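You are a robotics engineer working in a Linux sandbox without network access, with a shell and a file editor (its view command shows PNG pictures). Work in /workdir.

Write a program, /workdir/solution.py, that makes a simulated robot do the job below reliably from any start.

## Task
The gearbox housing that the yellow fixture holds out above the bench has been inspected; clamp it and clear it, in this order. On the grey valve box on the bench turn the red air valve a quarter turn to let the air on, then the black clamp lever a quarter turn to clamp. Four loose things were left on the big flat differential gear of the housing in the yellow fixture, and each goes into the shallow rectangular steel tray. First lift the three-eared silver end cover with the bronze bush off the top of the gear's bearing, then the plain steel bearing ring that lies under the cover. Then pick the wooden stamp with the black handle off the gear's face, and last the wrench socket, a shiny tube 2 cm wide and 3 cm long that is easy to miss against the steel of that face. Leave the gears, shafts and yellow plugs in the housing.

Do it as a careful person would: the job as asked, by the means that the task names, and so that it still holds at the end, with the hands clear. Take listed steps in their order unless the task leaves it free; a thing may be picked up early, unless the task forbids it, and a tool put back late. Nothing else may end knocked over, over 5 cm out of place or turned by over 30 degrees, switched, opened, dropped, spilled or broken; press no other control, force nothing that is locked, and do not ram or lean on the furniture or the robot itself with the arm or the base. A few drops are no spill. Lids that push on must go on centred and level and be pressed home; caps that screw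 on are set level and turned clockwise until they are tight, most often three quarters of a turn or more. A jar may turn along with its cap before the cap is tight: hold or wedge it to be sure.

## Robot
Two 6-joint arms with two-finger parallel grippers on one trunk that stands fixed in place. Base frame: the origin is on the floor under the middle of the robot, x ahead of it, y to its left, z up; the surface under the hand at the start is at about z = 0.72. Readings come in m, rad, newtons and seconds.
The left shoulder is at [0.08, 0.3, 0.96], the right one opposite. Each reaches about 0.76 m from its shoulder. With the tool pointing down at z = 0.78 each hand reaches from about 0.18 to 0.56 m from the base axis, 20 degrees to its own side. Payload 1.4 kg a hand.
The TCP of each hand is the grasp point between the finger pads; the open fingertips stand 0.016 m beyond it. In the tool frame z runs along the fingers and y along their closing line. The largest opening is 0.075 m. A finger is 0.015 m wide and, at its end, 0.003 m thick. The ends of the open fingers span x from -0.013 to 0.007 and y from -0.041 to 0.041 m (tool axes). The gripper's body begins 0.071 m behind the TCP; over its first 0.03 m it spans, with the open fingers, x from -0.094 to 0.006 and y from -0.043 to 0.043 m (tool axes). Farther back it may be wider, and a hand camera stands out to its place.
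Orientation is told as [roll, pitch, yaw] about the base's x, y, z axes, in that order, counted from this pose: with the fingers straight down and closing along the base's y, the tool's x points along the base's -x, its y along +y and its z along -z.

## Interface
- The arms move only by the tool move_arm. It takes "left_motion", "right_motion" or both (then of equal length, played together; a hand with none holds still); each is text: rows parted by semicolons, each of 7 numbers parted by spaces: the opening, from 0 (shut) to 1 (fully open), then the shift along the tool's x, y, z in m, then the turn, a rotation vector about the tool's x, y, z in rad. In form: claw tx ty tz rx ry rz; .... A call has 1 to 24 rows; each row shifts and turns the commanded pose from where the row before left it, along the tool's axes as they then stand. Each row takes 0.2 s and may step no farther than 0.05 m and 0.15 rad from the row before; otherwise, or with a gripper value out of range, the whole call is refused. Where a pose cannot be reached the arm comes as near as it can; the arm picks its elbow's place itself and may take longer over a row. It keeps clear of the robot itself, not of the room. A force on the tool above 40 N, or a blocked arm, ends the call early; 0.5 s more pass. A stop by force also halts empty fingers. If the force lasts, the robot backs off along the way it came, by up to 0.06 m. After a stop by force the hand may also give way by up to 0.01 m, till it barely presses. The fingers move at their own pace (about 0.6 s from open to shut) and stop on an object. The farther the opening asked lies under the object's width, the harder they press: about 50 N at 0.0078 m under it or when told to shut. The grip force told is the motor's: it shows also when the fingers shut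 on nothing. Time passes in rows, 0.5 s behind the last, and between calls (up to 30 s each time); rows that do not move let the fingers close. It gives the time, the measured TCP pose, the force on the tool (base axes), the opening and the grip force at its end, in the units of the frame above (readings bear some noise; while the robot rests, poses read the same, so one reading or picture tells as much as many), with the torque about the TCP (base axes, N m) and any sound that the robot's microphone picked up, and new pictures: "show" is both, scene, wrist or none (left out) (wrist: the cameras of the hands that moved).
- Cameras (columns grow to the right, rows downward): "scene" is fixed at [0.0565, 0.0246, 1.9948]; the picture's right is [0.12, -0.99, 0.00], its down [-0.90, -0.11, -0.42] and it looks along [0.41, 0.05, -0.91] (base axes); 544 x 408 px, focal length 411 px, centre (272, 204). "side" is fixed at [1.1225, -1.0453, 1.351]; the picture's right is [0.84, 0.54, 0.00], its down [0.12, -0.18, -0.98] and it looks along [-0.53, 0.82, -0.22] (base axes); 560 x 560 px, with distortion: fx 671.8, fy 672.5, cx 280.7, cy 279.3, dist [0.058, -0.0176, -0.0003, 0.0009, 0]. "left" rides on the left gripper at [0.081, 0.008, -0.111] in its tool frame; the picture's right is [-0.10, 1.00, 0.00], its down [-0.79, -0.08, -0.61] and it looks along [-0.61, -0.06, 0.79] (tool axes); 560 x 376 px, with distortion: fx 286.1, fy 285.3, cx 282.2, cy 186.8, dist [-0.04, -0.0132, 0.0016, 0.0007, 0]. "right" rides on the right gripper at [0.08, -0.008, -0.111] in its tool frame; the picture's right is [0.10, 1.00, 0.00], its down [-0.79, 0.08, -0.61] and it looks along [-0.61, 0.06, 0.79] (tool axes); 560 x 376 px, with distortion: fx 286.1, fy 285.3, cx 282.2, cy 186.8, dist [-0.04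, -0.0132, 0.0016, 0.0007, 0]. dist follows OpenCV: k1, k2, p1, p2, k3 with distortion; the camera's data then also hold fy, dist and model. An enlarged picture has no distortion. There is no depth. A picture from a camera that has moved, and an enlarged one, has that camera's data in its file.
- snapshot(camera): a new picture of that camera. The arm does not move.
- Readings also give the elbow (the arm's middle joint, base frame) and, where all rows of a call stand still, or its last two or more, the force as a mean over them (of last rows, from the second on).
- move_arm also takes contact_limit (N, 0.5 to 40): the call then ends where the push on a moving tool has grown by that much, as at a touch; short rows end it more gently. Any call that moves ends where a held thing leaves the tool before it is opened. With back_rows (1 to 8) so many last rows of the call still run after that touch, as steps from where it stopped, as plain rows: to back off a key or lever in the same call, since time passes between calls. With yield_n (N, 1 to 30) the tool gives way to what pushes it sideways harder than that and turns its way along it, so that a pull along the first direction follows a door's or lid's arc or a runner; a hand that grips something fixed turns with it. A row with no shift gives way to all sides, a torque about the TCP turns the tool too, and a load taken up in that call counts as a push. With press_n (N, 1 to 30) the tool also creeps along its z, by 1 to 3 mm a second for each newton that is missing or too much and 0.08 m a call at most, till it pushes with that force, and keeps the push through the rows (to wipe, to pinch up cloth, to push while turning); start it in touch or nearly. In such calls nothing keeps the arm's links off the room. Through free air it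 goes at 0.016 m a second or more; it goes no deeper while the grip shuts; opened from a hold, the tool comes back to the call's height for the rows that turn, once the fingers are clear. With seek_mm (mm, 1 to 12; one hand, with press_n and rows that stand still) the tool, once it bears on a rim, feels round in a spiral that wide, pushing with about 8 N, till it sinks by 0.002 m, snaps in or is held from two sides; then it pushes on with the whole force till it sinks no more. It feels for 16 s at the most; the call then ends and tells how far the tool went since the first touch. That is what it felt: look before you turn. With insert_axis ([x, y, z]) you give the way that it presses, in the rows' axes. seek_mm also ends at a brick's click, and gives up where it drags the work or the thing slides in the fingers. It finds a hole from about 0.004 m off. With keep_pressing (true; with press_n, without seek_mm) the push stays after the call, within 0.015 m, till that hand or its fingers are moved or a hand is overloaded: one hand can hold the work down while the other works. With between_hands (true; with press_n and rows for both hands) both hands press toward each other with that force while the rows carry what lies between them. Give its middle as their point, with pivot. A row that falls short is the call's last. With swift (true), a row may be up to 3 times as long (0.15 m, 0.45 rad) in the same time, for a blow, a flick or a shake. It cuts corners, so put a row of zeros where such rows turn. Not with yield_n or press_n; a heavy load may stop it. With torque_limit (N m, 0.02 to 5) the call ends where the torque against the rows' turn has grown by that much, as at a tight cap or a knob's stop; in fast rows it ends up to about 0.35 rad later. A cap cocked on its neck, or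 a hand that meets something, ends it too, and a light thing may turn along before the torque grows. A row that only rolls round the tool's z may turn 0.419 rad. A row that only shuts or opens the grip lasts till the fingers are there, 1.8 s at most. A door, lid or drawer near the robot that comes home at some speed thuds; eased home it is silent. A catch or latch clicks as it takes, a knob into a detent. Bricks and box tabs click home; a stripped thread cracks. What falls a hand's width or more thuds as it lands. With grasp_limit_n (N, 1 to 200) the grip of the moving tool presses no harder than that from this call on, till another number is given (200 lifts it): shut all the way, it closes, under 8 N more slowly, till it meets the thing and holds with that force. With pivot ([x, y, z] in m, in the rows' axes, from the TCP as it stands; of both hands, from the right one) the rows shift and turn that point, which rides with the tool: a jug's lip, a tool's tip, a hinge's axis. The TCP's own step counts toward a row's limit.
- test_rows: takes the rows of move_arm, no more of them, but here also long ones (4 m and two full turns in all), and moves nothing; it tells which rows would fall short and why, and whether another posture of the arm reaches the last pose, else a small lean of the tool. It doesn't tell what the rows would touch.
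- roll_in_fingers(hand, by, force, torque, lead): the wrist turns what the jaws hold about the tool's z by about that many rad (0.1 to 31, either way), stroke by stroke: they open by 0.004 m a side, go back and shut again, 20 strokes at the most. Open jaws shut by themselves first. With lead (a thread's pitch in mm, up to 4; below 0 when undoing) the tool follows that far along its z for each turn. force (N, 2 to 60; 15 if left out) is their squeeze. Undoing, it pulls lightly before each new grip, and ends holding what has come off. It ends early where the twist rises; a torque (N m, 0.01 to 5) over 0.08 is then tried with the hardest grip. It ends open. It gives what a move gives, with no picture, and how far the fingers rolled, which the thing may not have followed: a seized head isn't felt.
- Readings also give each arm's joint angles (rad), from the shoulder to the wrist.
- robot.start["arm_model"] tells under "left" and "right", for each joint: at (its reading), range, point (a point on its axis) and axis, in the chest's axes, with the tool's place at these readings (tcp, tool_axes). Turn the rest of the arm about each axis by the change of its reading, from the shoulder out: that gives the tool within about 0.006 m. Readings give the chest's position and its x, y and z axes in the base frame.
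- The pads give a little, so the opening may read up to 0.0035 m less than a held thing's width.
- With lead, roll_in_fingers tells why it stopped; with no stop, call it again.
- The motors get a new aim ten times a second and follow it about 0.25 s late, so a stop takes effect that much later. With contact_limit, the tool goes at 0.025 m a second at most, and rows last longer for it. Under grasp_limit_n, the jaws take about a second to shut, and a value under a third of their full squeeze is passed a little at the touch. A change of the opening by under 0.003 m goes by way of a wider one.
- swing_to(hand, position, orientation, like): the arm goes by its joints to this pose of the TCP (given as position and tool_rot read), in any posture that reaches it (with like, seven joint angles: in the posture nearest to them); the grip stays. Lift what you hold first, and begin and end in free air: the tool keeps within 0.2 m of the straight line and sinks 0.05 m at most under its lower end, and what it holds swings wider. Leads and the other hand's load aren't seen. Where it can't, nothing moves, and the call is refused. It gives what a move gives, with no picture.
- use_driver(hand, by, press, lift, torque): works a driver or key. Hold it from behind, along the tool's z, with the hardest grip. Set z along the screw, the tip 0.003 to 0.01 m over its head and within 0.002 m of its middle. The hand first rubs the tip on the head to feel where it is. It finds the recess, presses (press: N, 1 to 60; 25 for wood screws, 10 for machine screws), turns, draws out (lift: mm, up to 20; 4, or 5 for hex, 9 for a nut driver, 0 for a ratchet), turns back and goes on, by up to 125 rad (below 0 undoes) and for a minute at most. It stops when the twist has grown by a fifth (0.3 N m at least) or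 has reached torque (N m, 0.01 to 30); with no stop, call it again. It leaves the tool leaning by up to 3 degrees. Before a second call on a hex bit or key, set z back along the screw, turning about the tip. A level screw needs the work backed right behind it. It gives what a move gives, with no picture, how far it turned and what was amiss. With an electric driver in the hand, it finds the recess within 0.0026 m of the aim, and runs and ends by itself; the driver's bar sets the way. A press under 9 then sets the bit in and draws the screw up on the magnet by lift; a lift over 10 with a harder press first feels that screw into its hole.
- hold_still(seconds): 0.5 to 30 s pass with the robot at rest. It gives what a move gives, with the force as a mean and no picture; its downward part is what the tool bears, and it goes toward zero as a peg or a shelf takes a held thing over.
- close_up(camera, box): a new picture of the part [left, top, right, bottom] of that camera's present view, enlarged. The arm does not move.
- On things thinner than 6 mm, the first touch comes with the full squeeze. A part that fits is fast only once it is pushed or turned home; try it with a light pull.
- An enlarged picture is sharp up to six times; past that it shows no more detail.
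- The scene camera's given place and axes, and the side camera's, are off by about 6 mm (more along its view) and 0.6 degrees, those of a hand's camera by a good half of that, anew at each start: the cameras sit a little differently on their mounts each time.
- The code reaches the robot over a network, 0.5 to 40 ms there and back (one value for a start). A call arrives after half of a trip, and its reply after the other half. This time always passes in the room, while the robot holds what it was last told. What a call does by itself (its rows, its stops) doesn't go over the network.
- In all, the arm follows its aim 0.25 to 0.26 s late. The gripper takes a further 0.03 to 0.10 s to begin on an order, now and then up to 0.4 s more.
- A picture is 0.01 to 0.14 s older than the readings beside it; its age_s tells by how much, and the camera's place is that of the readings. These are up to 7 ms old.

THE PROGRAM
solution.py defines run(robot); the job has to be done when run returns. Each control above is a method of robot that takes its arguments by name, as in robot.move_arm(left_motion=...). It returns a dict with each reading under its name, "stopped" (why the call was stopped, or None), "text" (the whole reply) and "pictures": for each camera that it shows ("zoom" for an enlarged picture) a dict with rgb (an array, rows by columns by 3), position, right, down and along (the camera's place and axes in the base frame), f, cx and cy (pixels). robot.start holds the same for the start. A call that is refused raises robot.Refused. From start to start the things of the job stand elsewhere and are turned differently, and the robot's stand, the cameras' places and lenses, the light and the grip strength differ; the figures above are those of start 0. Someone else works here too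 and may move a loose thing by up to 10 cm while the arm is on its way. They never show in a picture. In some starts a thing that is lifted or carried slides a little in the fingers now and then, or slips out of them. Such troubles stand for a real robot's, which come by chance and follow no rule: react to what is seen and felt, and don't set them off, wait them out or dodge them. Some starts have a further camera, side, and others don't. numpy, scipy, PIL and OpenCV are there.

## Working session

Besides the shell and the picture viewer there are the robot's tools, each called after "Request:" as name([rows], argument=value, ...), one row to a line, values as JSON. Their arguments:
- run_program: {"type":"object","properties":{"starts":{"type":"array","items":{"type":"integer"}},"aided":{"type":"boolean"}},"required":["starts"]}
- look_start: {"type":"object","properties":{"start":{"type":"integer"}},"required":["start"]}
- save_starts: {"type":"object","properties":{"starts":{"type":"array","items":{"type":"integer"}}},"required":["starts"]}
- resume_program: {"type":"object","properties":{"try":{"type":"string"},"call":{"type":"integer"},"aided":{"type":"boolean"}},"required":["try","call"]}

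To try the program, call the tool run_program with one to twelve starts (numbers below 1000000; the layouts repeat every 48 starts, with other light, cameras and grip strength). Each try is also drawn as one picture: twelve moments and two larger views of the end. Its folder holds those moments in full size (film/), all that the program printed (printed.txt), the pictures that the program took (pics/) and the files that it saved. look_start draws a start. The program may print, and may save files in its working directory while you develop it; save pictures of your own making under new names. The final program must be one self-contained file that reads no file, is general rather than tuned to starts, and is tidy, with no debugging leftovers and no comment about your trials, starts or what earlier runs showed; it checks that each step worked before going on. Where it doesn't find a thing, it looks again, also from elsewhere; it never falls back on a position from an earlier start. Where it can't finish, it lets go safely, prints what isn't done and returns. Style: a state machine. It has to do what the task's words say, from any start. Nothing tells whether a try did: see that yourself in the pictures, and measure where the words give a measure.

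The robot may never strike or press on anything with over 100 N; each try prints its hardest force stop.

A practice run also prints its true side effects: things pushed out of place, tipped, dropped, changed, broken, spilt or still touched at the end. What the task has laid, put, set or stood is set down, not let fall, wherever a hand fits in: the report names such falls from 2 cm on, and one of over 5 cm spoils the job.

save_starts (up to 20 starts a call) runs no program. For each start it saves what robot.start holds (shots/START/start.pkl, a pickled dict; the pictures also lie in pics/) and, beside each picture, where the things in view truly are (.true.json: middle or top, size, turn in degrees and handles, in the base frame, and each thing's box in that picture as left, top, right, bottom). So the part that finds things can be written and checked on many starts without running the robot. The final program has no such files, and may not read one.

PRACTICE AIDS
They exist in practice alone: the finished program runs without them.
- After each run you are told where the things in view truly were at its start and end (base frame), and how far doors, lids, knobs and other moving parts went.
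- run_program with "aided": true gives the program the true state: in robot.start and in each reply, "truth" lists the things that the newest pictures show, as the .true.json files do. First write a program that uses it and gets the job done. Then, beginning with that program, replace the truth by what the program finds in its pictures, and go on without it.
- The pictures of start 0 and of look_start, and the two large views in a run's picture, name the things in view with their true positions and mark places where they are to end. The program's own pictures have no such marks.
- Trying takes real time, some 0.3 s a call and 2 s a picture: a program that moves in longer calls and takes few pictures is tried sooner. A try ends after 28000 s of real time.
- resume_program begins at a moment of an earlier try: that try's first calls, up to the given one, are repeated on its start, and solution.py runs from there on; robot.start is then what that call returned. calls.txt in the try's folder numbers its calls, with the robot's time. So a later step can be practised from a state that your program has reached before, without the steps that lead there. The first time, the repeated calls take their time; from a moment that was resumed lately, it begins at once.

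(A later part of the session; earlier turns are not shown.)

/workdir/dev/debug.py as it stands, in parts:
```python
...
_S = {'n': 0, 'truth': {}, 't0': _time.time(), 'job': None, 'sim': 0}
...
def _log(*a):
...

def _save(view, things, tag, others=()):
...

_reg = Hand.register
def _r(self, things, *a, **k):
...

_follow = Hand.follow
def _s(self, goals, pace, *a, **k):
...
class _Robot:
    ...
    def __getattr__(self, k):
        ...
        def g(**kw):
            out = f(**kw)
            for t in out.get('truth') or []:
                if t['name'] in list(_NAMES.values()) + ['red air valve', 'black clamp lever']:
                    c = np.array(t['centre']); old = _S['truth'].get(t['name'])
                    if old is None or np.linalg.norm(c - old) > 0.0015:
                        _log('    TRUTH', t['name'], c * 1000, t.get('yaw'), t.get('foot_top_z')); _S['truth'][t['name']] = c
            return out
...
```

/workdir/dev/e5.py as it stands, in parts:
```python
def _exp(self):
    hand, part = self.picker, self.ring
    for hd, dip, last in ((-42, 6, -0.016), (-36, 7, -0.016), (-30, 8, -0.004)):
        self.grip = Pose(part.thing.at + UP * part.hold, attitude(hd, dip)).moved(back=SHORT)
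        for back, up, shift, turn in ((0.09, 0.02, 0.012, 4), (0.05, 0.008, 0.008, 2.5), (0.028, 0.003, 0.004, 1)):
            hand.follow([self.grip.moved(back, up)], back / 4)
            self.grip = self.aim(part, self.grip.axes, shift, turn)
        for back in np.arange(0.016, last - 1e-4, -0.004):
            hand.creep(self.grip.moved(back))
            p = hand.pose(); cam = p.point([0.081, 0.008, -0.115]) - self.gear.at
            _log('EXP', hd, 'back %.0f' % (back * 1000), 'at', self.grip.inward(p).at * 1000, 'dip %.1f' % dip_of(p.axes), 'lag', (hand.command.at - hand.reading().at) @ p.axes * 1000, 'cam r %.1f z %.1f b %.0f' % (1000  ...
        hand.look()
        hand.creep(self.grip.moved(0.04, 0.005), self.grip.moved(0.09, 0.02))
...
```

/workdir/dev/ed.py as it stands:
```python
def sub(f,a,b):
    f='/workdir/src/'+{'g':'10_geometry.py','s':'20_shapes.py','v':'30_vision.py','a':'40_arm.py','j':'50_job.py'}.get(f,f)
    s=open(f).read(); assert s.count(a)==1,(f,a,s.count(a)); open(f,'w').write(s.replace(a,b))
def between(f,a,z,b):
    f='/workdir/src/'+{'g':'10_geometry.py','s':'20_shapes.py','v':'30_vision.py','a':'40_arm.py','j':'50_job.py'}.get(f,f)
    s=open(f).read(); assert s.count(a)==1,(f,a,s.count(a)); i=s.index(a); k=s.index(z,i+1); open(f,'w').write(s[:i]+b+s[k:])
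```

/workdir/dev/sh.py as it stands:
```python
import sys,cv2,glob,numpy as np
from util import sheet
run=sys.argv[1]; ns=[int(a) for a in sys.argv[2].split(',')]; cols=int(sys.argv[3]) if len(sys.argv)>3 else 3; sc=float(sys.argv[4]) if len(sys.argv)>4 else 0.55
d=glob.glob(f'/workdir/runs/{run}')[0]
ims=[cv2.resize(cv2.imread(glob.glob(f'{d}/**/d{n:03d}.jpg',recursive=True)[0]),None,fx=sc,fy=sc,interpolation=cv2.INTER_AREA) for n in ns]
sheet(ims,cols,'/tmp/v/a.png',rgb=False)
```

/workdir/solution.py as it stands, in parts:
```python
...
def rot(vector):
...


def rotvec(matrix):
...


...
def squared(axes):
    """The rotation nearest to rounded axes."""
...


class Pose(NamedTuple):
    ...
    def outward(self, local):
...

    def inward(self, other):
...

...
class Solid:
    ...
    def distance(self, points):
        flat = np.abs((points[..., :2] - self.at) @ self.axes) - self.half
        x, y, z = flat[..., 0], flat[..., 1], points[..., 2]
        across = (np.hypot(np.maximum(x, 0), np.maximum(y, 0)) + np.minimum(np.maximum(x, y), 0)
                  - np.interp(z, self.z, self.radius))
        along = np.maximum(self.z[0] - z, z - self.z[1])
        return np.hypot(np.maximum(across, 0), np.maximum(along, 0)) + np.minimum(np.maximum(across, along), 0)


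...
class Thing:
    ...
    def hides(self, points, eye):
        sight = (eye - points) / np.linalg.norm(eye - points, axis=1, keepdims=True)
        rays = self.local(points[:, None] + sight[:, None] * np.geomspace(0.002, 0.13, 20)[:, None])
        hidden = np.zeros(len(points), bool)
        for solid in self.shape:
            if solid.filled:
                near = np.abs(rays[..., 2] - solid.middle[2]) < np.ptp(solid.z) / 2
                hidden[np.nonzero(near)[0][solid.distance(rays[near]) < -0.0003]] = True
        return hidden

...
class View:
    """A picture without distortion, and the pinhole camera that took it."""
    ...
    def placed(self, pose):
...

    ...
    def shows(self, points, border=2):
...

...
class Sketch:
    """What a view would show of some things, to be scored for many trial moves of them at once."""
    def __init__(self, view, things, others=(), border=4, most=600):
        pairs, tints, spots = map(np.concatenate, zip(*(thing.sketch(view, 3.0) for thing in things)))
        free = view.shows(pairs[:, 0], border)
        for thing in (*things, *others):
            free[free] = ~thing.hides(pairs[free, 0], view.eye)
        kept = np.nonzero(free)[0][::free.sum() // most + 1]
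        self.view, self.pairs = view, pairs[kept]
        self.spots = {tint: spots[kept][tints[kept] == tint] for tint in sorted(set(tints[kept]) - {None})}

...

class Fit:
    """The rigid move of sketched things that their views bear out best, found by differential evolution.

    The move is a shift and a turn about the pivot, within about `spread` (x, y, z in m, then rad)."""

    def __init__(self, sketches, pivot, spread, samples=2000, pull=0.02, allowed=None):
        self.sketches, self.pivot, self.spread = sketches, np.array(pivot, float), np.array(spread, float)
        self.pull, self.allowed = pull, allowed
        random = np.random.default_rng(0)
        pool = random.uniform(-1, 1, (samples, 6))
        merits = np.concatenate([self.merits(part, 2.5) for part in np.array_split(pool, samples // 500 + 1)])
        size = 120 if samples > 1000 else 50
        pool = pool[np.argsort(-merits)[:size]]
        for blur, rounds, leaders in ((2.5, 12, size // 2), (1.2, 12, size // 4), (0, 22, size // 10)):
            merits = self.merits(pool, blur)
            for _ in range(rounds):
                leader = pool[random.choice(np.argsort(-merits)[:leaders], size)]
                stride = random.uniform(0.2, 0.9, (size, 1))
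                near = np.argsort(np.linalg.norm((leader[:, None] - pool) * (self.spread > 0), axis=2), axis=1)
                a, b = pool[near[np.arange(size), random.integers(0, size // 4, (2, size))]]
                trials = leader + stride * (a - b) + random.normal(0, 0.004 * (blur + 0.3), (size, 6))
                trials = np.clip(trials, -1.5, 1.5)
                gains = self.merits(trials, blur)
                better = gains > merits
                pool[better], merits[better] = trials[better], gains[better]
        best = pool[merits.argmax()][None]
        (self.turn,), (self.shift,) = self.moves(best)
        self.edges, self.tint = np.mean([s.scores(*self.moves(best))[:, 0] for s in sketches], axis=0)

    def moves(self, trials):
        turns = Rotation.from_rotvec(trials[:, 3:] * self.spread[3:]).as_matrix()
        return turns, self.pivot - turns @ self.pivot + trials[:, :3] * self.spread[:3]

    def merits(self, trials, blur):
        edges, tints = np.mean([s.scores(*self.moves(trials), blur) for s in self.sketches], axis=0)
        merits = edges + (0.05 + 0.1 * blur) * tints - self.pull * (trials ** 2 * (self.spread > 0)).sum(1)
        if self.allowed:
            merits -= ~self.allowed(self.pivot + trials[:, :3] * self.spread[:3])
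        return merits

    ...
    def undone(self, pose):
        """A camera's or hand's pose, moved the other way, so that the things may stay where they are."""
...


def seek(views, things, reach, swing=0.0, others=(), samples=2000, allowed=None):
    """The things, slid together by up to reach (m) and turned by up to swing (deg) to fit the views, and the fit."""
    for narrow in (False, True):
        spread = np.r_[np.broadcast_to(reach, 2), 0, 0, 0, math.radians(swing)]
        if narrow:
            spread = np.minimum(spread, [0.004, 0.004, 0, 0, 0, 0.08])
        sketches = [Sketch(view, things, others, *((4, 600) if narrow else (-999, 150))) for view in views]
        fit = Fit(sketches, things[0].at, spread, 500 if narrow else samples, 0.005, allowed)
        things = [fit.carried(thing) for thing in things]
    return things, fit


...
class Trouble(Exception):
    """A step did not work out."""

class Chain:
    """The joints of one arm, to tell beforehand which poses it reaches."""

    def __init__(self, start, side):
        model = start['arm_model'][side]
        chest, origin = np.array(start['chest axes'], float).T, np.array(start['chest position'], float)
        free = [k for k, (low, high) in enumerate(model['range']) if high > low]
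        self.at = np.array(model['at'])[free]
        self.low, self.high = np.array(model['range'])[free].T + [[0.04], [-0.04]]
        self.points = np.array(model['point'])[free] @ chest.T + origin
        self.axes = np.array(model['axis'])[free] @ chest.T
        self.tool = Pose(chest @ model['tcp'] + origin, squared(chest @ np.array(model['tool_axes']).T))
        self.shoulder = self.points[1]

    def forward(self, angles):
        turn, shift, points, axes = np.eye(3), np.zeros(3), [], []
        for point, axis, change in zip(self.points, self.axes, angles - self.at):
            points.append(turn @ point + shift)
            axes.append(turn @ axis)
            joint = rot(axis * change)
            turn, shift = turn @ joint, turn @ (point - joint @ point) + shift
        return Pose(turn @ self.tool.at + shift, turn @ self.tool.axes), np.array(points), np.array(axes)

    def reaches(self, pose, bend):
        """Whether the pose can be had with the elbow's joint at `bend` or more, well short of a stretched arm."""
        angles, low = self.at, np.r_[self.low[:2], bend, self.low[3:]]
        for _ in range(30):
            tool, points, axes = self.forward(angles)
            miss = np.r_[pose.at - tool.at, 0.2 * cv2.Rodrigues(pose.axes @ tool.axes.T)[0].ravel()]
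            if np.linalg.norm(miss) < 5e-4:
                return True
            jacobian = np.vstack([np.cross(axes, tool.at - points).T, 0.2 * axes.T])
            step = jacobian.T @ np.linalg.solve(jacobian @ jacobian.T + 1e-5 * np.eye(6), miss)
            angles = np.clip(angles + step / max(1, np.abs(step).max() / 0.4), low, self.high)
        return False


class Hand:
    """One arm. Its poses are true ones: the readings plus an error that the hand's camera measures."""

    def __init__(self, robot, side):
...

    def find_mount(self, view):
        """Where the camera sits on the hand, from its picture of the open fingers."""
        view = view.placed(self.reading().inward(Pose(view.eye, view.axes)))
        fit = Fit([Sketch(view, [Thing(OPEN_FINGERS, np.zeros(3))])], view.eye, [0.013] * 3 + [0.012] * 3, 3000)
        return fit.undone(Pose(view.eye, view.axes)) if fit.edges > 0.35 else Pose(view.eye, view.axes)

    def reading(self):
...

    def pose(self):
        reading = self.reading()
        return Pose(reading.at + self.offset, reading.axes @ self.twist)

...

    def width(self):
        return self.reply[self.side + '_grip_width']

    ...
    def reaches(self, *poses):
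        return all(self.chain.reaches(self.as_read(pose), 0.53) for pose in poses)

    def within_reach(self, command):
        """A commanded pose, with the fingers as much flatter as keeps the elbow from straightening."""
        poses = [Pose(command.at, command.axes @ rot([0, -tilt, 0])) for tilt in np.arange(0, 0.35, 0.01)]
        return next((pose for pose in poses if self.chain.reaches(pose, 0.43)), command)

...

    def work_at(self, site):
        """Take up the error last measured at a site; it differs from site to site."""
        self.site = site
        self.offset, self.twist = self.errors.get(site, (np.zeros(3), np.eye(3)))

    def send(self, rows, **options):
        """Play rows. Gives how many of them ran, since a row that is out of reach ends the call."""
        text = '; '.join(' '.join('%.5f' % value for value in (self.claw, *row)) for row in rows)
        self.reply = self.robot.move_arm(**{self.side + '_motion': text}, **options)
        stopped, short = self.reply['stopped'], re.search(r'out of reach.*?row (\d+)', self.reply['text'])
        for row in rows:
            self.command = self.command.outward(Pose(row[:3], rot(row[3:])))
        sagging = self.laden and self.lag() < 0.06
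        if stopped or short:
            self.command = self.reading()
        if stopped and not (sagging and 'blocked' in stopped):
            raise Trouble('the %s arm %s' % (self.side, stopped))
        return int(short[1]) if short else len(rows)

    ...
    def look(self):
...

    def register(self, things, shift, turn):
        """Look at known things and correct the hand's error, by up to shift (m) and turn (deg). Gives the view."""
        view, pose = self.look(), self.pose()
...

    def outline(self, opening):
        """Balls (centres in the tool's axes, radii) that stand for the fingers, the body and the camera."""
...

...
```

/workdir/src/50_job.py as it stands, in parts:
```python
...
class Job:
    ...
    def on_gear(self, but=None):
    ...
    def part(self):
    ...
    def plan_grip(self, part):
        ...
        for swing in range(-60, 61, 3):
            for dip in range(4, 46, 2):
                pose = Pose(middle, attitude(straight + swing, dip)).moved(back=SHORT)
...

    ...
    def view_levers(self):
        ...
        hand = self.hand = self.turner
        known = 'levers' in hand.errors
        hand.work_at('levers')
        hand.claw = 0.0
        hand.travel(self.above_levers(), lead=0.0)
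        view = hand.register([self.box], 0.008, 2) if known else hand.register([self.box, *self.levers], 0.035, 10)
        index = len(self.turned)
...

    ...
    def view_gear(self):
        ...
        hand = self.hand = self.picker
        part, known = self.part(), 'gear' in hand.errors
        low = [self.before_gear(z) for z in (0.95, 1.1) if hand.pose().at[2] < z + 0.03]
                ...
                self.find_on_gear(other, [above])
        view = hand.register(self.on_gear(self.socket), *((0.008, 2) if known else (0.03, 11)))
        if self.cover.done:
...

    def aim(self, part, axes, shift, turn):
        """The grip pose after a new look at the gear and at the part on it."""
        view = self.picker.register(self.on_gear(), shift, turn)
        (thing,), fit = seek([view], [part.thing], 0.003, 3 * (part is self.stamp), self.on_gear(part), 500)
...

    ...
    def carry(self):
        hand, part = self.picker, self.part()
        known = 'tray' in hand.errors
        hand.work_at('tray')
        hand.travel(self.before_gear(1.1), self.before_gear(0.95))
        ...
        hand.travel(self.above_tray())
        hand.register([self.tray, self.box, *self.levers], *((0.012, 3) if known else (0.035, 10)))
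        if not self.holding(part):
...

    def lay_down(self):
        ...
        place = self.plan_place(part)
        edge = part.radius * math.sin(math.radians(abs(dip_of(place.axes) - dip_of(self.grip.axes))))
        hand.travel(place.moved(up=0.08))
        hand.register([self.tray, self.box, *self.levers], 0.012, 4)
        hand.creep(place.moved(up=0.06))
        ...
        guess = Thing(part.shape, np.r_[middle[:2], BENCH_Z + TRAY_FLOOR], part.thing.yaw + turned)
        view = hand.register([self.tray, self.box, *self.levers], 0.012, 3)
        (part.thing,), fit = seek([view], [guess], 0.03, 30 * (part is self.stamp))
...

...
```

View /tmp/v/a.png

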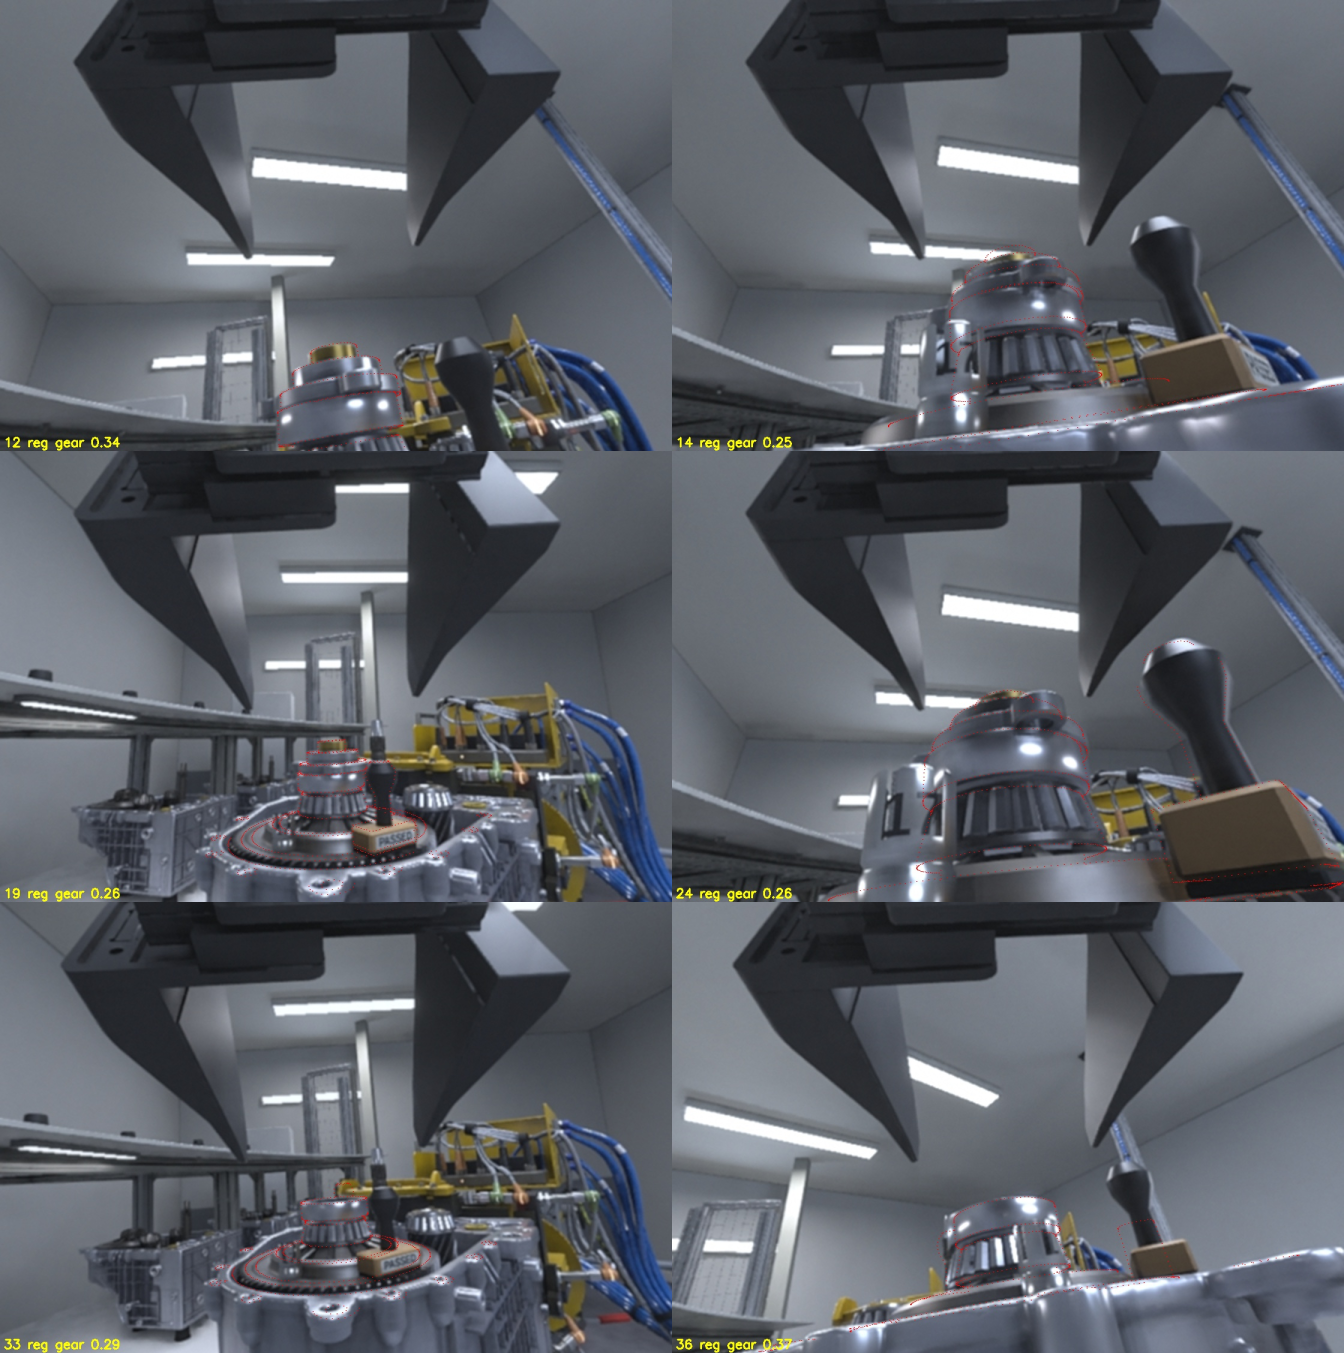

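```bash
cp -r /workdir/src /tmp/src_v2; cd /workdir/dev; python - <<'E'
from ed import *
# ---- vision
sub('v',"""        pairs, tints, spots = map(np.concatenate, zip(*(thing.sketch(view, 3.0) for thing in things)))
        free = view.shows(pairs[:, 0], border)
        for thing in (*things, *others):
            free[free] = ~thing.hides(pairs[free, 0], view.eye)
        kept = np.nonzero(free)[0][::free.sum() // most + 1]
""","""        pairs, tints, spots = map(np.concatenate, zip(*(thing.sketch(view, 2.5) for thing in things)))
        free = view.shows(pairs[:, 0], border)
        for thing in (*things, *others):
            free[free] = ~thing.hides(pairs[free, 0], view.eye)
        _, apart = np.unique(view.pixels(pairs[free, 0]) // 3 @ [1, 10000], return_index=True)
        kept = np.nonzero(free)[0][np.sort(apart)][::len(apart) // most + 1]
""")
sub('v',"""

class Fit:""","""
    def information(self, pivot):
        \"\"\"How firmly the edges pin down a shift and a turn about the pivot: an inverse covariance.\"\"\"
        points = self.pairs[:, 0]
        pixels = self.view.pixels(points)
        across = (self.view.pixels(self.pairs[:, 1]) - pixels)[:, ::-1] * [1, -1]
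        across /= np.linalg.norm(across, axis=1, keepdims=True) + 1e-9
        moves = [*np.eye(3), *(np.cross(axis, points - pivot) for axis in np.eye(3))]
        slopes = np.array([((self.view.pixels(points + 1e-5 * move) - pixels) * across).sum(1) for move in moves]) * 1e5
        return 5 * slopes @ slopes.T / len(points)


class Fit:""")
sub('v',"""    The move is a shift and a turn about the pivot, within about `spread` (x, y, z in m, then rad).\"\"\"""",
"""    The move is a shift (m) and a turn (rad) about the pivot; the columns of `spread` span the likely moves.\"\"\"""")
sub('v',"""        self.pull, self.allowed = pull, allowed
""","""        self.pull, self.allowed, self.free = pull, allowed, self.spread.any(axis=0)
""")
sub('v',"* (self.spread > 0), axis=2)","* self.free, axis=2)")
sub('v',"""        (self.turn,), (self.shift,) = self.moves(best)
""","""        self.move = self.spread @ best[0]
        (self.turn,), (self.shift,) = self.moves(best)
""")
sub('v',"""        turns = Rotation.from_rotvec(trials[:, 3:] * self.spread[3:]).as_matrix()
        return turns, self.pivot - turns @ self.pivot + trials[:, :3] * self.spread[:3]""",
"""        turns = Rotation.from_rotvec(trials @ self.spread[3:].T).as_matrix()
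        return turns, self.pivot - turns @ self.pivot + trials @ self.spread[:3].T""")
sub('v',"(trials ** 2 * (self.spread > 0)).sum(1)","trials ** 2 @ self.free")
sub('v',"self.allowed(self.pivot + trials[:, :3] * self.spread[:3])","self.allowed(self.pivot + trials @ self.spread[:3].T)")
sub('v',"Fit(sketches, things[0].at, spread, ","Fit(sketches, things[0].at, np.diag(spread), ")
# ---- arm
between('a',"class Chain:","    def find_mount",'''class Chain:
    """The joints of one arm, to tell beforehand which poses it reaches."""

    def __init__(self, start, side):
        model = start['arm_model'][side]
        chest, origin = np.array(start['chest axes'], float).T, np.array(start['chest position'], float)
        self.free = [k for k, (low, high) in enumerate(model['range']) if high > low]
        self.at = np.array(model['at'])[self.free]
        self.low, self.high = np.array(model['range'])[self.free].T + [[0.04], [-0.04]]
        self.points = np.array(model['point'])[self.free] @ chest.T + origin
        self.axes = np.array(model['axis'])[self.free] @ chest.T
        self.tool = Pose(chest @ model['tcp'] + origin, squared(chest @ np.array(model['tool_axes']).T))
        self.shoulder = self.points[1]

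    def forward(self, angles):
        """The tool's pose and its Jacobian."""
        turn, shift, points, axes = np.eye(3), np.zeros(3), [], []
        for point, axis, change in zip(self.points, self.axes, angles - self.at):
            points.append(turn @ point + shift)
            axes.append(turn @ axis)
            joint = rot(axis * change)
            turn, shift = turn @ joint, turn @ (point - joint @ point) + shift
        tool = Pose(turn @ self.tool.at + shift, turn @ self.tool.axes)
        return tool, np.vstack([np.cross(axes, tool.at - np.array(points)).T, np.transpose(axes)])

    def solve(self, pose, bend, slack=0.0):
        """The nearest joint readings with the elbow's at `bend` or more, and whether they give the pose."""
        angles, low, scale = self.at, np.r_[self.low[:2], bend, self.low[3:]], np.repeat([1, 0.2], 3)
        for _ in range(25):
            tool, jacobian = self.forward(angles + slack)
            miss = np.r_[pose.at - tool.at, cv2.Rodrigues(pose.axes @ tool.axes.T)[0].ravel()] * scale
            if np.linalg.norm(miss) < 5e-4:
                return angles, True
            jacobian *= scale[:, None]
            step = jacobian.T @ np.linalg.solve(jacobian @ jacobian.T + 1e-5 * np.eye(6), miss)
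            angles = np.clip(angles + step / max(1, np.abs(step).max() / 0.4), low, self.high)
        return angles, False


class Belief:
    """A Kalman filter for how a hand truly stands at one site.

    It holds how far each joint is off its reading, and how far the site is off where the scene camera puts it."""
    SPREAD = np.r_[np.radians([0.8, 0.8, 1.0, 4.0, 1.5, 1.2]), 0.007, 0.007, 0.005]
    DRIFT = np.r_[np.radians([0.07, 0.07, 0.1, 0.3, 0.25, 0.25]), 0.0005, 0.0005, 0.0005]

    def __init__(self):
        self.error, self.doubt, self.angles = np.zeros(9), np.diag(self.SPREAD ** 2), None

    def drift(self, angles):
        if self.angles is not None:
            self.doubt += np.diag(self.DRIFT ** 2) * (1 + 6 * np.linalg.norm(angles - self.angles))
        self.angles = angles

    def learn(self, jacobian, move, information):
        expected = jacobian @ self.doubt @ jacobian.T
        gain = self.doubt @ jacobian.T @ np.linalg.inv(expected)
        self.error += gain @ move
        self.doubt -= gain @ (expected - np.linalg.inv(np.linalg.inv(expected) + information)) @ gain.T


class Hand:
    """One arm. Its poses are true ones: the readings plus an error that the hand's camera measures."""

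    def __init__(self, robot, side):
        self.robot, self.side, self.reply = robot, side, robot.start
        self.outward = 1 if side == 'left' else -1
        self.chain = Chain(robot.start, side)
        self.home = self.command = self.reading()
        self.claw, self.laden = 1.0, False
        self.site, self.beliefs = None, collections.defaultdict(Belief)
        self.mount = self.find_mount(View(robot.start['pictures'][side]))

''')
sub('a',"view.eye, [0.013] * 3 + [0.012] * 3, 3000)","view.eye, 0.013 * np.eye(6), 3000)")
between('a',"    def pose(self):","    def width(self)",'''    def angles(self):
        return np.array(self.reply[self.side + '_joint angles'])[self.chain.free]

    def error_at(self, angles):
        """The tool's true pose at some joint readings, in the axes of the pose that is read there."""
        error = self.beliefs[self.site].error
        true = self.chain.forward(angles + error[:6])[0]
        return self.chain.forward(angles)[0].inward(Pose(true.at + error[6:], true.axes))

    def pose(self):
        return self.reading().outward(self.error_at(self.angles()))

    def solve(self, pose):
        error = self.beliefs[self.site].error
        return self.chain.solve(Pose(pose.at - error[6:], pose.axes), 0.5, error[:6])

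    def as_read(self, pose):
        return pose.outward(self.error_at(self.solve(pose)[0]).inward(Pose(np.zeros(3), np.eye(3))))

''')
sub('a',"return all(self.chain.reaches(self.as_read(pose), 0.53) for pose in poses)","return all(self.solve(pose)[1] for pose in poses)")
sub('a',"if self.chain.reaches(pose, 0.43))","if self.chain.solve(pose, 0.42)[1])")
between('a',"    def work_at(self","    def send(self","")
between('a',"    def register(self","    def outline(self",'''    def register(self, things):
        """Look at known things and learn the hand's error from them. Gives the view."""
        view = self.look()
        for belief in (self.beliefs[self.site], Belief()):
            self.beliefs[self.site], kept = belief, self.beliefs[self.site]
            samples, border = (30000, -50) if belief.angles is None else (4000, -5)
            belief.drift(self.angles())
            jacobian = np.c_[self.chain.forward(self.angles())[1], np.eye(6, 3)]
            spread = 2.5 * np.linalg.cholesky(jacobian @ belief.doubt @ jacobian.T)
            start, pose = self.pose(), self.pose()
            for share, samples, border, most in ((1, samples, border, 200), (0.3, 1000, 4, 600)):
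                sketch = Sketch(view.placed(pose.outward(self.mount)), things, (), border, most)
                fit = Fit([sketch], pose.at, share * spread, samples, 0.02 * share)
                pose = fit.undone(pose)
            if fit.edges > 0.17:
                belief.learn(jacobian, np.r_[pose.at - start.at, rotvec(pose.axes @ start.axes.T)],
                             sketch.information(pose.at))
                return view.placed(self.pose().outward(self.mount))
        self.beliefs[self.site] = kept
        raise Trouble('the %s hand does not recognise what is before it' % self.side)

''')
# ---- job
import re
s=open('/workdir/src/50_job.py').read()
s=re.sub(r"\.work_at\((.*?)\)",r".site = \1",s)
s=s.replace("""        known = 'levers' in hand.errors
""","").replace("hand.register([self.box], 0.008, 2) if known else hand.register([self.box, *self.levers], 0.035, 10)","hand.register([self.box])")
s=s.replace("part, known = self.part(), 'gear' in hand.errors","part = self.part()").replace(", *((0.008, 2) if known else (0.03, 11)))",")")
s=s.replace("def aim(self, part, axes, shift, turn)","def aim(self, part, axes)").replace("self.on_gear(), shift, turn)","self.on_gear())")
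s=s.replace("for back, up, shift, turn in ((0.09, 0.02, 0.012, 4), (0.05, 0.008, 0.008, 2.5), (0.028, 0.003, 0.004, 1)):","for back, up in ((0.09, 0.025), (0.05, 0.010), (0.028, 0.003)):").replace("self.grip.axes, shift, turn)","self.grip.axes)")
s=s.replace("""        known = 'tray' in hand.errors
""","").replace(", *((0.012, 3) if known else (0.035, 10)))",")").replace("*self.levers], 0.012, 4)","*self.levers])").replace("*self.levers], 0.012, 3)","*self.levers])")
s=s.replace("for dip in range(4, 46, 2):","for dip in range(0, 46, 2):")
open('/workdir/src/50_job.py','w').write(s)
sub('g',"return np.hypot(np.maximum(across, 0), np.maximum(along, 0)) + np.minimum(np.maximum(across, along), 0)","return np.where(along > 0, np.hypot(np.maximum(across, 0), along), across)")
sub('g',"< np.ptp(solid.z) / 2\n","< np.ptp(solid.z) / 2 - 0.0002\n")
# ---- debug
between('/workdir/dev/debug.py'.replace('/workdir/','../'),"_reg = Hand.register","_follow = Hand.follow",'''import pickle as _pk
_look = Hand.look
def _l(self):
    v = _look(self); _S['look'] = v; return v
Hand.look = _l
_reg = Hand.register
def _err(h):
    p, r = h.pose(), h.reading()
    return (p.at - r.at) * 1000, np.degrees(rotvec(r.axes.T @ p.axes))
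def _r(self, things, *a, **k):
    prior = copy.deepcopy(self.beliefs[self.site]); view = None
    try:
        view = _reg(self, things, *a, **k)
    finally:
        f = _S['fit']; v = f.sketches[0].view; v = v.placed(f.undone(Pose(v.eye, v.axes)))
        n = _save(v, things, 'reg %s %.2f' % (self.site, f.edges))
        now = _err(self); post = self.beliefs[self.site]; self.beliefs[self.site] = prior; old = _err(self); self.beliefs[self.site] = post
        _log('  register', self.site, n, 'e %.2f' % f.edges, 'off', now[0], now[1], 'change', now[0] - old[0], now[1] - old[1], 'q', np.degrees(post.error[:6]), post.error[6:] * 1000)
        names = {id(globals()[k]): k for k in ('COVER', 'RING', 'STAMP', 'SOCKET', 'TRAY', 'VALVE_BOX')}
        _pk.dump(dict(n=n, site=self.site, side=self.side, jpg=cv2.imencode('.png', v.rgb)[1], f=v.f, centre=v.centre, eye=v.eye, axes=v.axes, mount=tuple(self.mount), laden=bool(self.laden),
                      reply={k: x for k, x in self.reply.items() if k.startswith(self.side)}, e=f.edges, truth=_S.get('raw'),
                      things=[(names.get(id(t.shape), 'gear' if len(t.shape) > 9 else t.shape[0].tint), t.at, t.yaw) for t in things]), open('look%03d.pkl' % n, 'wb'))
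    return view
Hand.register = _r

''')
sub('../dev/debug.py',"            for t in out.get('truth') or []:","            _S['raw'] = out.get('truth')\n            for t in out.get('truth') or []:")
s=open('e5.py').read()
s=s.replace("for back, up, shift, turn in ((0.09, 0.02, 0.012, 4), (0.05, 0.008, 0.008, 2.5), (0.028, 0.003, 0.004, 1)):","for back, up in ((0.09, 0.025), (0.05, 0.010), (0.028, 0.003)):").replace("self.grip.axes, shift, turn)","self.grip.axes)").replace("((-42, 6, -0.016), (-36, 7, -0.016), (-30, 8, -0.004))","((-33, 8, -0.012), (-39, 6, -0.016), (-28, 9, -0.004))")
open('e5.py','w').write(s)
E
cd ..; cat src/*.py dev/debug.py dev/e5.py > solution.py; python -m py_compile solution.py; python -m pyflakes solution.py 2>/dev/null | head
```

```text
(no output)
```

Request:
run_program(starts=[4], aided=true)

```text
start 4: the program ran to its end; ended at 164 s after 119 calls; force stops 0; side effects: none; picture: runs/022_start4/film.png
truly, at the start (base frame, m): red air valve middle [0.63, -0.096, 0.794], turned to 0.0 degrees (shut 0.0, open 90.0); black clamp lever middle [0.646, -0.205, 0.794], turned to 90.0 degrees (shut 0.0, open 90.0); bearing end cover middle [0.68, 0.296, 1.227], turned -90.0 degrees; steel drip tray middle [0.426, -0.122, 0.732], turned -46.0 degrees; bearing outer ring middle [0.677, 0.299, 1.209], turned -90.0 degrees; inspection stamp middle [0.608, 0.258, 1.195], turned -59.0 degrees; socket middle [0.615, 0.34, 1.175], turned -90.0 degrees; taper roller bearing middle [0.61, 0.28, 0.735], turned -60.0 degrees; taper roller bearing middle [0.61, 0.36, 0.735], turned -90.0 degrees; taper roller bearing middle [0.61, 0.2, 0.735], turned -30.0 degrees; blue parts tray middle [0.66, 0.24, 0.729], turned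 -90.0 degrees; taper roller bearing middle [0.61, 0.12, 0.735], turned 0.0 degrees; differential gear middle [0.677, 0.299, 1.111], turned -39.0 degrees; gauge power key middle [0.678, -0.58, 0.855], slid to -0.0 (shut 0.0, open 0.002); short-pinion output shaft middle [0.732, 0.185, 1.082], turned -22.0 degrees; plugs drawer middle [0.436, -0.02, 0.597], slid to 0.0 (shut 0.0, open 0.36)
truly, at the end (base frame, m): red air valve middle [0.63, -0.096, 0.794], turned to 0.0 degrees (shut 0.0, open 90.0); black clamp lever middle [0.646, -0.205, 0.794], turned to 90.0 degrees (shut 0.0, open 90.0); bearing end cover middle [0.411, -0.169, 0.734], turned -116.0 degrees; steel drip tray middle [0.426, -0.122, 0.732], turned -46.0 degrees; bearing outer ring middle [0.676, 0.296, 1.209], turned -90.0 degrees; inspection stamp middle [0.607, 0.258, 1.195], turned -56.0 degrees; socket middle [0.613, 0.34, 1.175], turned -90.0 degrees; differential gear middle [0.677, 0.299, 1.111], turned -39.0 degrees; bronze bush middle [0.411, -0.169, 0.745], slid to 0.0 (shut 0.0, open 0.011); wide-gear output shaft middle [0.808, 0.311, 1.079], turned -5.0 degrees; short-pinion output shaft middle [0.732, 0.185, 1.082], turned -22.0 degrees; gearbox housing middle [0.756, 0.268, 1.061], turned -39.0 degrees; input shaft middle [0.836, 0.223, 1.125], turned 12.0 degrees; yellow dust plug middle [0.907, 0.277, 1.151], turned -66.0 degrees; yellow dust plug middle [0.793, 0.103, 1.151], turned -66.0 degrees; gauge power key middle [0.678, -0.58, 0.855], slid to -0.0 (shut 0.0, open 0.002)
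truly, parts that move: red air valve turns from 0 (shut) to 90 (open) degrees: 0 at the start, 0 to 0 on the way, 0 at the end; black clamp lever turns from 0 (shut) to 90 (open) degrees: 90 at the start, 90 to 90 on the way, 90 at the end; gauge power key slides from 0 (shut) to 2 (open) mm: -0 at the start, -0 to -0 on the way, -0 at the end; plugs drawer slides from 0 (shut) to 360 (open) mm: 0 at the start, 0 to 0 on the way, 0 at the end; bronze bush slides from 0 (shut) to 11 (open) mm: 0 at the start, 0 to 0 on the way, 0 at the end; gauge plunger slides from 0 (shut) to 37 (open) mm: -0 at the start, -0 to -0 on the way, -0 at the end; yellow clamp jaw slides from -3 (shut) to 40 (open) mm: 0.7 at the start, 0.7 to 0.7 on the way, 0.7 at the end; gauge lifting lever turns from 0 (shut) to 60 (open) degrees: -0 at the start, -0 to -0 on the way, -0 at the end
Setback: the left hand does not recognise what is before it.
Setback: the left hand does not recognise what is before it.
Setback: the left hand does not recognise what is before it.
Setback: the left hand does not recognise what is before it.
Setback: the left hand does not recognise what is before it.
Setback: the bearing ring is not where it was.
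Not done: the bearing ring.
Not done: the stamp.
Not done: the socket.
[164.1] END real 199
```

```bash
cd /workdir; grep "EXP\|TRUTH insp\|TRUTH sock\|TRUTH bearing outer\|TROUBLE\|STOP\|register\|plan_" runs/022_start4/log.txt | cut -c1-200
```

```text
[  0.0]     TRUTH bearing outer ring [ 677.  299. 1209.] -90.0 [1.201, 1.217]
[  0.0]     TRUTH inspection stamp [ 608.  258. 1195.] -59.0 [1.161, 1.229]
[  0.0]     TRUTH socket [ 615.  340. 1175.] -90.0 [1.161, 1.189]
[  8.0]   register gear 7 e 0.35 off [-8.5 -3.9 19.8] [-0.3 -4.2 -1.9] change [-8.5 -3.9 19.8] [-0.3 -4.2 -1.9] q [-0.2 -1.  -0.8 -2.4  0.2  1.8] [-8.2 -4.4  0.6]
[  8.0]   plan_grip [ 674.4  292.3 1234.4] heading -16 dip 6 gap 3.2 local 
[ 15.0]   register gear 8 e 0.43 off [-11.8  -5.   20. ] [-0.4 -3.3 -0.1] change [-0.7 -1.2 -4.8] [ 0.2  0.5 -0. ] q [-0.1 -0.9 -0.5 -2.3  0.1  1.6] [-9.8 -4.6 -0.3]
[ 18.3]   register gear 10 e 0.32 off [-11.4  -3.9  18.9] [-0.8 -3.5  0.1] change [-0.2  0.9 -1.8] [-0.3 -0.2  0.3] q [-0.2 -0.7 -0.4 -2.8  0.4  1.4] [-11.5  -5.5  -1.6]
[ 22.2]   register gear 12 e 0.32 off [-11.4  -5.   18.6] [-0.5 -3.4  0.4] change [ 0.4 -1.1 -0.7] [0.3 0.1 0.3] q [-0.1 -0.7 -0.4 -2.6  0.2  1.1] [-11.2  -5.4  -1.4]
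[ 43.8]   register tray 14 e 0.49 off [-1.5 -9.9 10.8] [-0.3 -4.4 -1.7] change [-1.5 -9.9 10.8] [-0.3 -4.4 -1.7] q [ 0.1 -0.5 -0.2 -3.8  0.2  1.7] [-11.8   3.4   0. ]
[ 43.8]   plan_place [ 418.6 -160.4  745.8] heading -50 dip 36 gap 17.1 local [ 10.7 -39.5  25.8]
[ 48.3]   register tray 15 e 0.63 off [ -0.4 -11.4  15.9] [ 0.2 -3.9 -1.6] change [ 3.4 -2.6 -0.4] [0.4 0.6 0.1] q [-0.  -0.5 -0.7 -2.7 -0.2  1.6] [-7.9  0.5 -0.9]
[ 61.1]   register tray 16 e 0.58 off [  0.6 -16.2  10.5] [-0.4 -4.3 -2.1] change [-0.1 -4.9 -0.5] [-0.5 -0.4 -0.5] q [ 0.1 -0.4 -0.6 -3.3  0.3  2.2] [-9.3 -2.9 -1.1]
[ 67.9]   register gear 21 e 0.34 off [-3.1 -5.6 17.7] [-1.  -3.7 -2.3] change [ 4.4 -0.4  3.9] [-0.6 -0.  -1.2] q [-0.4 -0.1  0.3 -3.9  0.5  2.1] [-14.   -8.9   6.1]
[ 73.9]   register gear 24 e 0.32 off [-15.1  -0.1  12.5] [-1.1 -2.   0.8] change [-6.2  2.6 -4.1] [0.3 0.3 0.1] q [-1.   0.1  0.2 -3.4 -0.2  1.4] [-19.1  -9.6   4.6]
[ 77.4]   register gear 26 e 0.20 off [-32.6 -19.6 -25. ] [ 3.4  6.7 -8.7] change [-17.6 -19.9 -37.9] [ 4.4  8.8 -9.5] q [ 0.6 -0.4  0.  11.1 -1.7  0.8] [-8.6 -3.5  1. ]
[ 82.9]   register gear 28 e 0.14 off [-24.7 -17.8 -32. ] [ 3.4  7.3 -8.2] change [0. 0. 0.] [0. 0. 0.] q [ 0.6 -0.4  0.  11.1 -1.7  0.8] [-8.6 -3.5  1. ]
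[ 91.6]   register gear 32 e 0.14 off [-37.1 -13.8 -35.6] [ 2.6 10.6 -0.6] change [0. 0. 0.] [0. 0. 0.] q [ 0.6 -0.4  0.  11.1 -1.7  0.8] [-8.6 -3.5  1. ]
[ 91.6] TROUBLE the left hand does not recognise what is before it
[ 96.0]   register gear 36 e 0.16 off [-38.5 -13.6 -34.6] [ 2.4 10.7 -0.5] change [0. 0. 0.] [0. 0. 0.] q [ 0.6 -0.4  0.  11.1 -1.7  0.8] [-8.6 -3.5  1. ]
[ 96.0] TROUBLE the left hand does not recognise what is before it
[100.4]   register gear 40 e 0.15 off [-38.2 -13.5 -34.8] [ 2.4 10.7 -0.5] change [0. 0. 0.] [0. 0. 0.] q [ 0.6 -0.4  0.  11.1 -1.7  0.8] [-8.6 -3.5  1. ]
[100.4] TROUBLE the left hand does not recognise what is before it
[104.8]   register gear 44 e 0.19 off [ -8.8  -6.9 -13.2] [-0.1  2.5 -0.5] change [29.2  6.7 21.7] [-2.5 -8.2 -0. ] q [ 0.2 -0.   0.2  2.3  0.3  0.6] [-4.  -5.6 -3.7]
[111.5]   register gear 47 e 0.06 off [ -6.4  -8.1 -11.9] [ 0.2  1.6 -2.5] change [0. 0. 0.] [0. 0. 0.] q [ 0.2 -0.   0.2  2.3  0.3  0.6] [-4.  -5.6 -3.7]
[120.1]   register gear 51 e 0.34 off [ 0.8 -5.9 16.1] [-1.1 -4.8 -2.3] change [10.7  1.  28.6] [-1.1 -7.3 -1.7] q [-0.  -0.4 -0.5 -3.9  1.   2.5] [-5.5 -7.3 -3.3]
[125.9]   register gear 54 e 0.39 off [-10.3  -1.7  11.5] [ 0.4 -2.7  1.9] change [-8.5  3.2 -3. ] [2.  0.1 0.6] q [-0.3 -0.2 -0.2 -3.7 -1.2  1.3] [-12.2  -2.3  -3.1]
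[129.4]   register gear 56 e 0.35 off [-13.   -2.2   8.2] [ 1.4 -2.4  1.3] change [-2.7 -0.4 -4.2] [ 1.   0.6 -0.4] q [-0.3  0.1 -0.3 -2.9 -2.1  0.9] [-14.1  -0.8  -2.4]
[132.7]   register gear 58 e 0.30 off [-17.3  -4.2   7.4] [ 2.  -2.2  0.8] change [-3.6 -1.7 -1. ] [ 0.5  0.2 -0.3] q [-0.1  0.1 -0.4 -2.5 -2.4  1.1] [-16.7   0.4  -2.7]
[135.9] EXP -33 back 16 at [ -5.3  -2.1 -19.9] dip 4.8 lag [9.6 0.4 3.8] cam r 144.8 z -11.6 b 144 gaps [5.1 8. ] F [-2.8  2.5  3. ]
[137.2] EXP -33 back 12 at [ 9.1  0.8 -9.3] dip 5.8 lag [ 0.7 -0.7  1. ] cam r 137.5 z -25.6 b 144 gaps [-2.2 11.1] F [-1.7  3.   3.5]
[138.5] EXP -33 back 8 at [-2.6 -0.3 -9.2] dip 3.7 lag [ 3.  -1.2  0.9] cam r 133.1 z -18.3 b 144 gaps [-6.6  5.8] F [ 5.8 -5.7 -7.5]
[139.7] EXP -33 back 4 at [ 1.   0.6 -5.9] dip 4.0 lag [ 1.3 -2.6  1.6] cam r 130.8 z -21.8 b 144 gaps [-8.9  6.7] F [-2.2  3.9  2.9]
[140.8] EXP -33 back 0 at [ 1.3  1.4 -1. ] dip 3.1 lag [-1.2 -4.9  1.3] cam r 125.1 z -24.4 b 142 gaps [-14.1   7.8] F [-1.1  4.4  3. ]
[141.8] EXP -33 back -4 at [4.7 0.2 1.2] dip 3.5 lag [-7.2 -6.2  3. ] cam r 123.7 z -27.4 b 144 gaps [-16.   8.] F [ 1.4 -1.1 -3. ]
[143.1] EXP -33 back -8 at [-16.9  -3.4  -2.1] dip -0.3 lag [ 8.9 -4.6  8.8] cam r 118.7 z -13.0 b 144 gaps [-21.    1.9] F [ 5.3 -5.1 -8.2]
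[144.6] EXP -33 back -12 at [41.3  4.5 13.6] dip 7.5 lag [-35.4 -13.3   7.2] cam r 121.2 z -57.2 b 145 gaps [-49.4  -3. ] F [-3.8  5.7 -0.6]
[144.6]     TRUTH bearing outer ring [ 676.  296. 1209.] -90.0 [1.201, 1.217]
[150.5]     TRUTH socket [ 613.  340. 1175.] -90.0 [1.161, 1.189]
[150.5]   register gear 60 e 0.39 off [-13.9  -0.1   8.6] [ 1.3 -2.1  2. ] change [4.6 3.4 2.4] [-0.7 -0.3  0.8] q [ 0.4  0.3 -0.2 -3.7 -1.2  1. ] [-17.3   5.3  -0.2]
[153.8]   register gear 62 e 0.37 off [-16.7  -1.7   7.7] [ 1.9 -2.   2. ] change [-2.6 -1.1 -1.3] [0.5 0.3 0.1] q [ 0.5  0.4 -0.1 -3.3 -1.6  0.5] [-19.3   5.7   0.5]
[157.4]   register gear 64 e 0.19 off [-16.    0.4  -4.7] [ 2.8  1.2 -2.2] change [  1.1   2.5 -12.5] [ 0.9  3.2 -4.1] q [-0.1 -0.2 -0.   2.5 -2.8  0.4] [-6.9  6.7 -0.4]
```

```bash
cd /workdir/dev; python sh.py 022_start4 24,26,56,58,62,64 2 0.6
```

```text
(no output)
```

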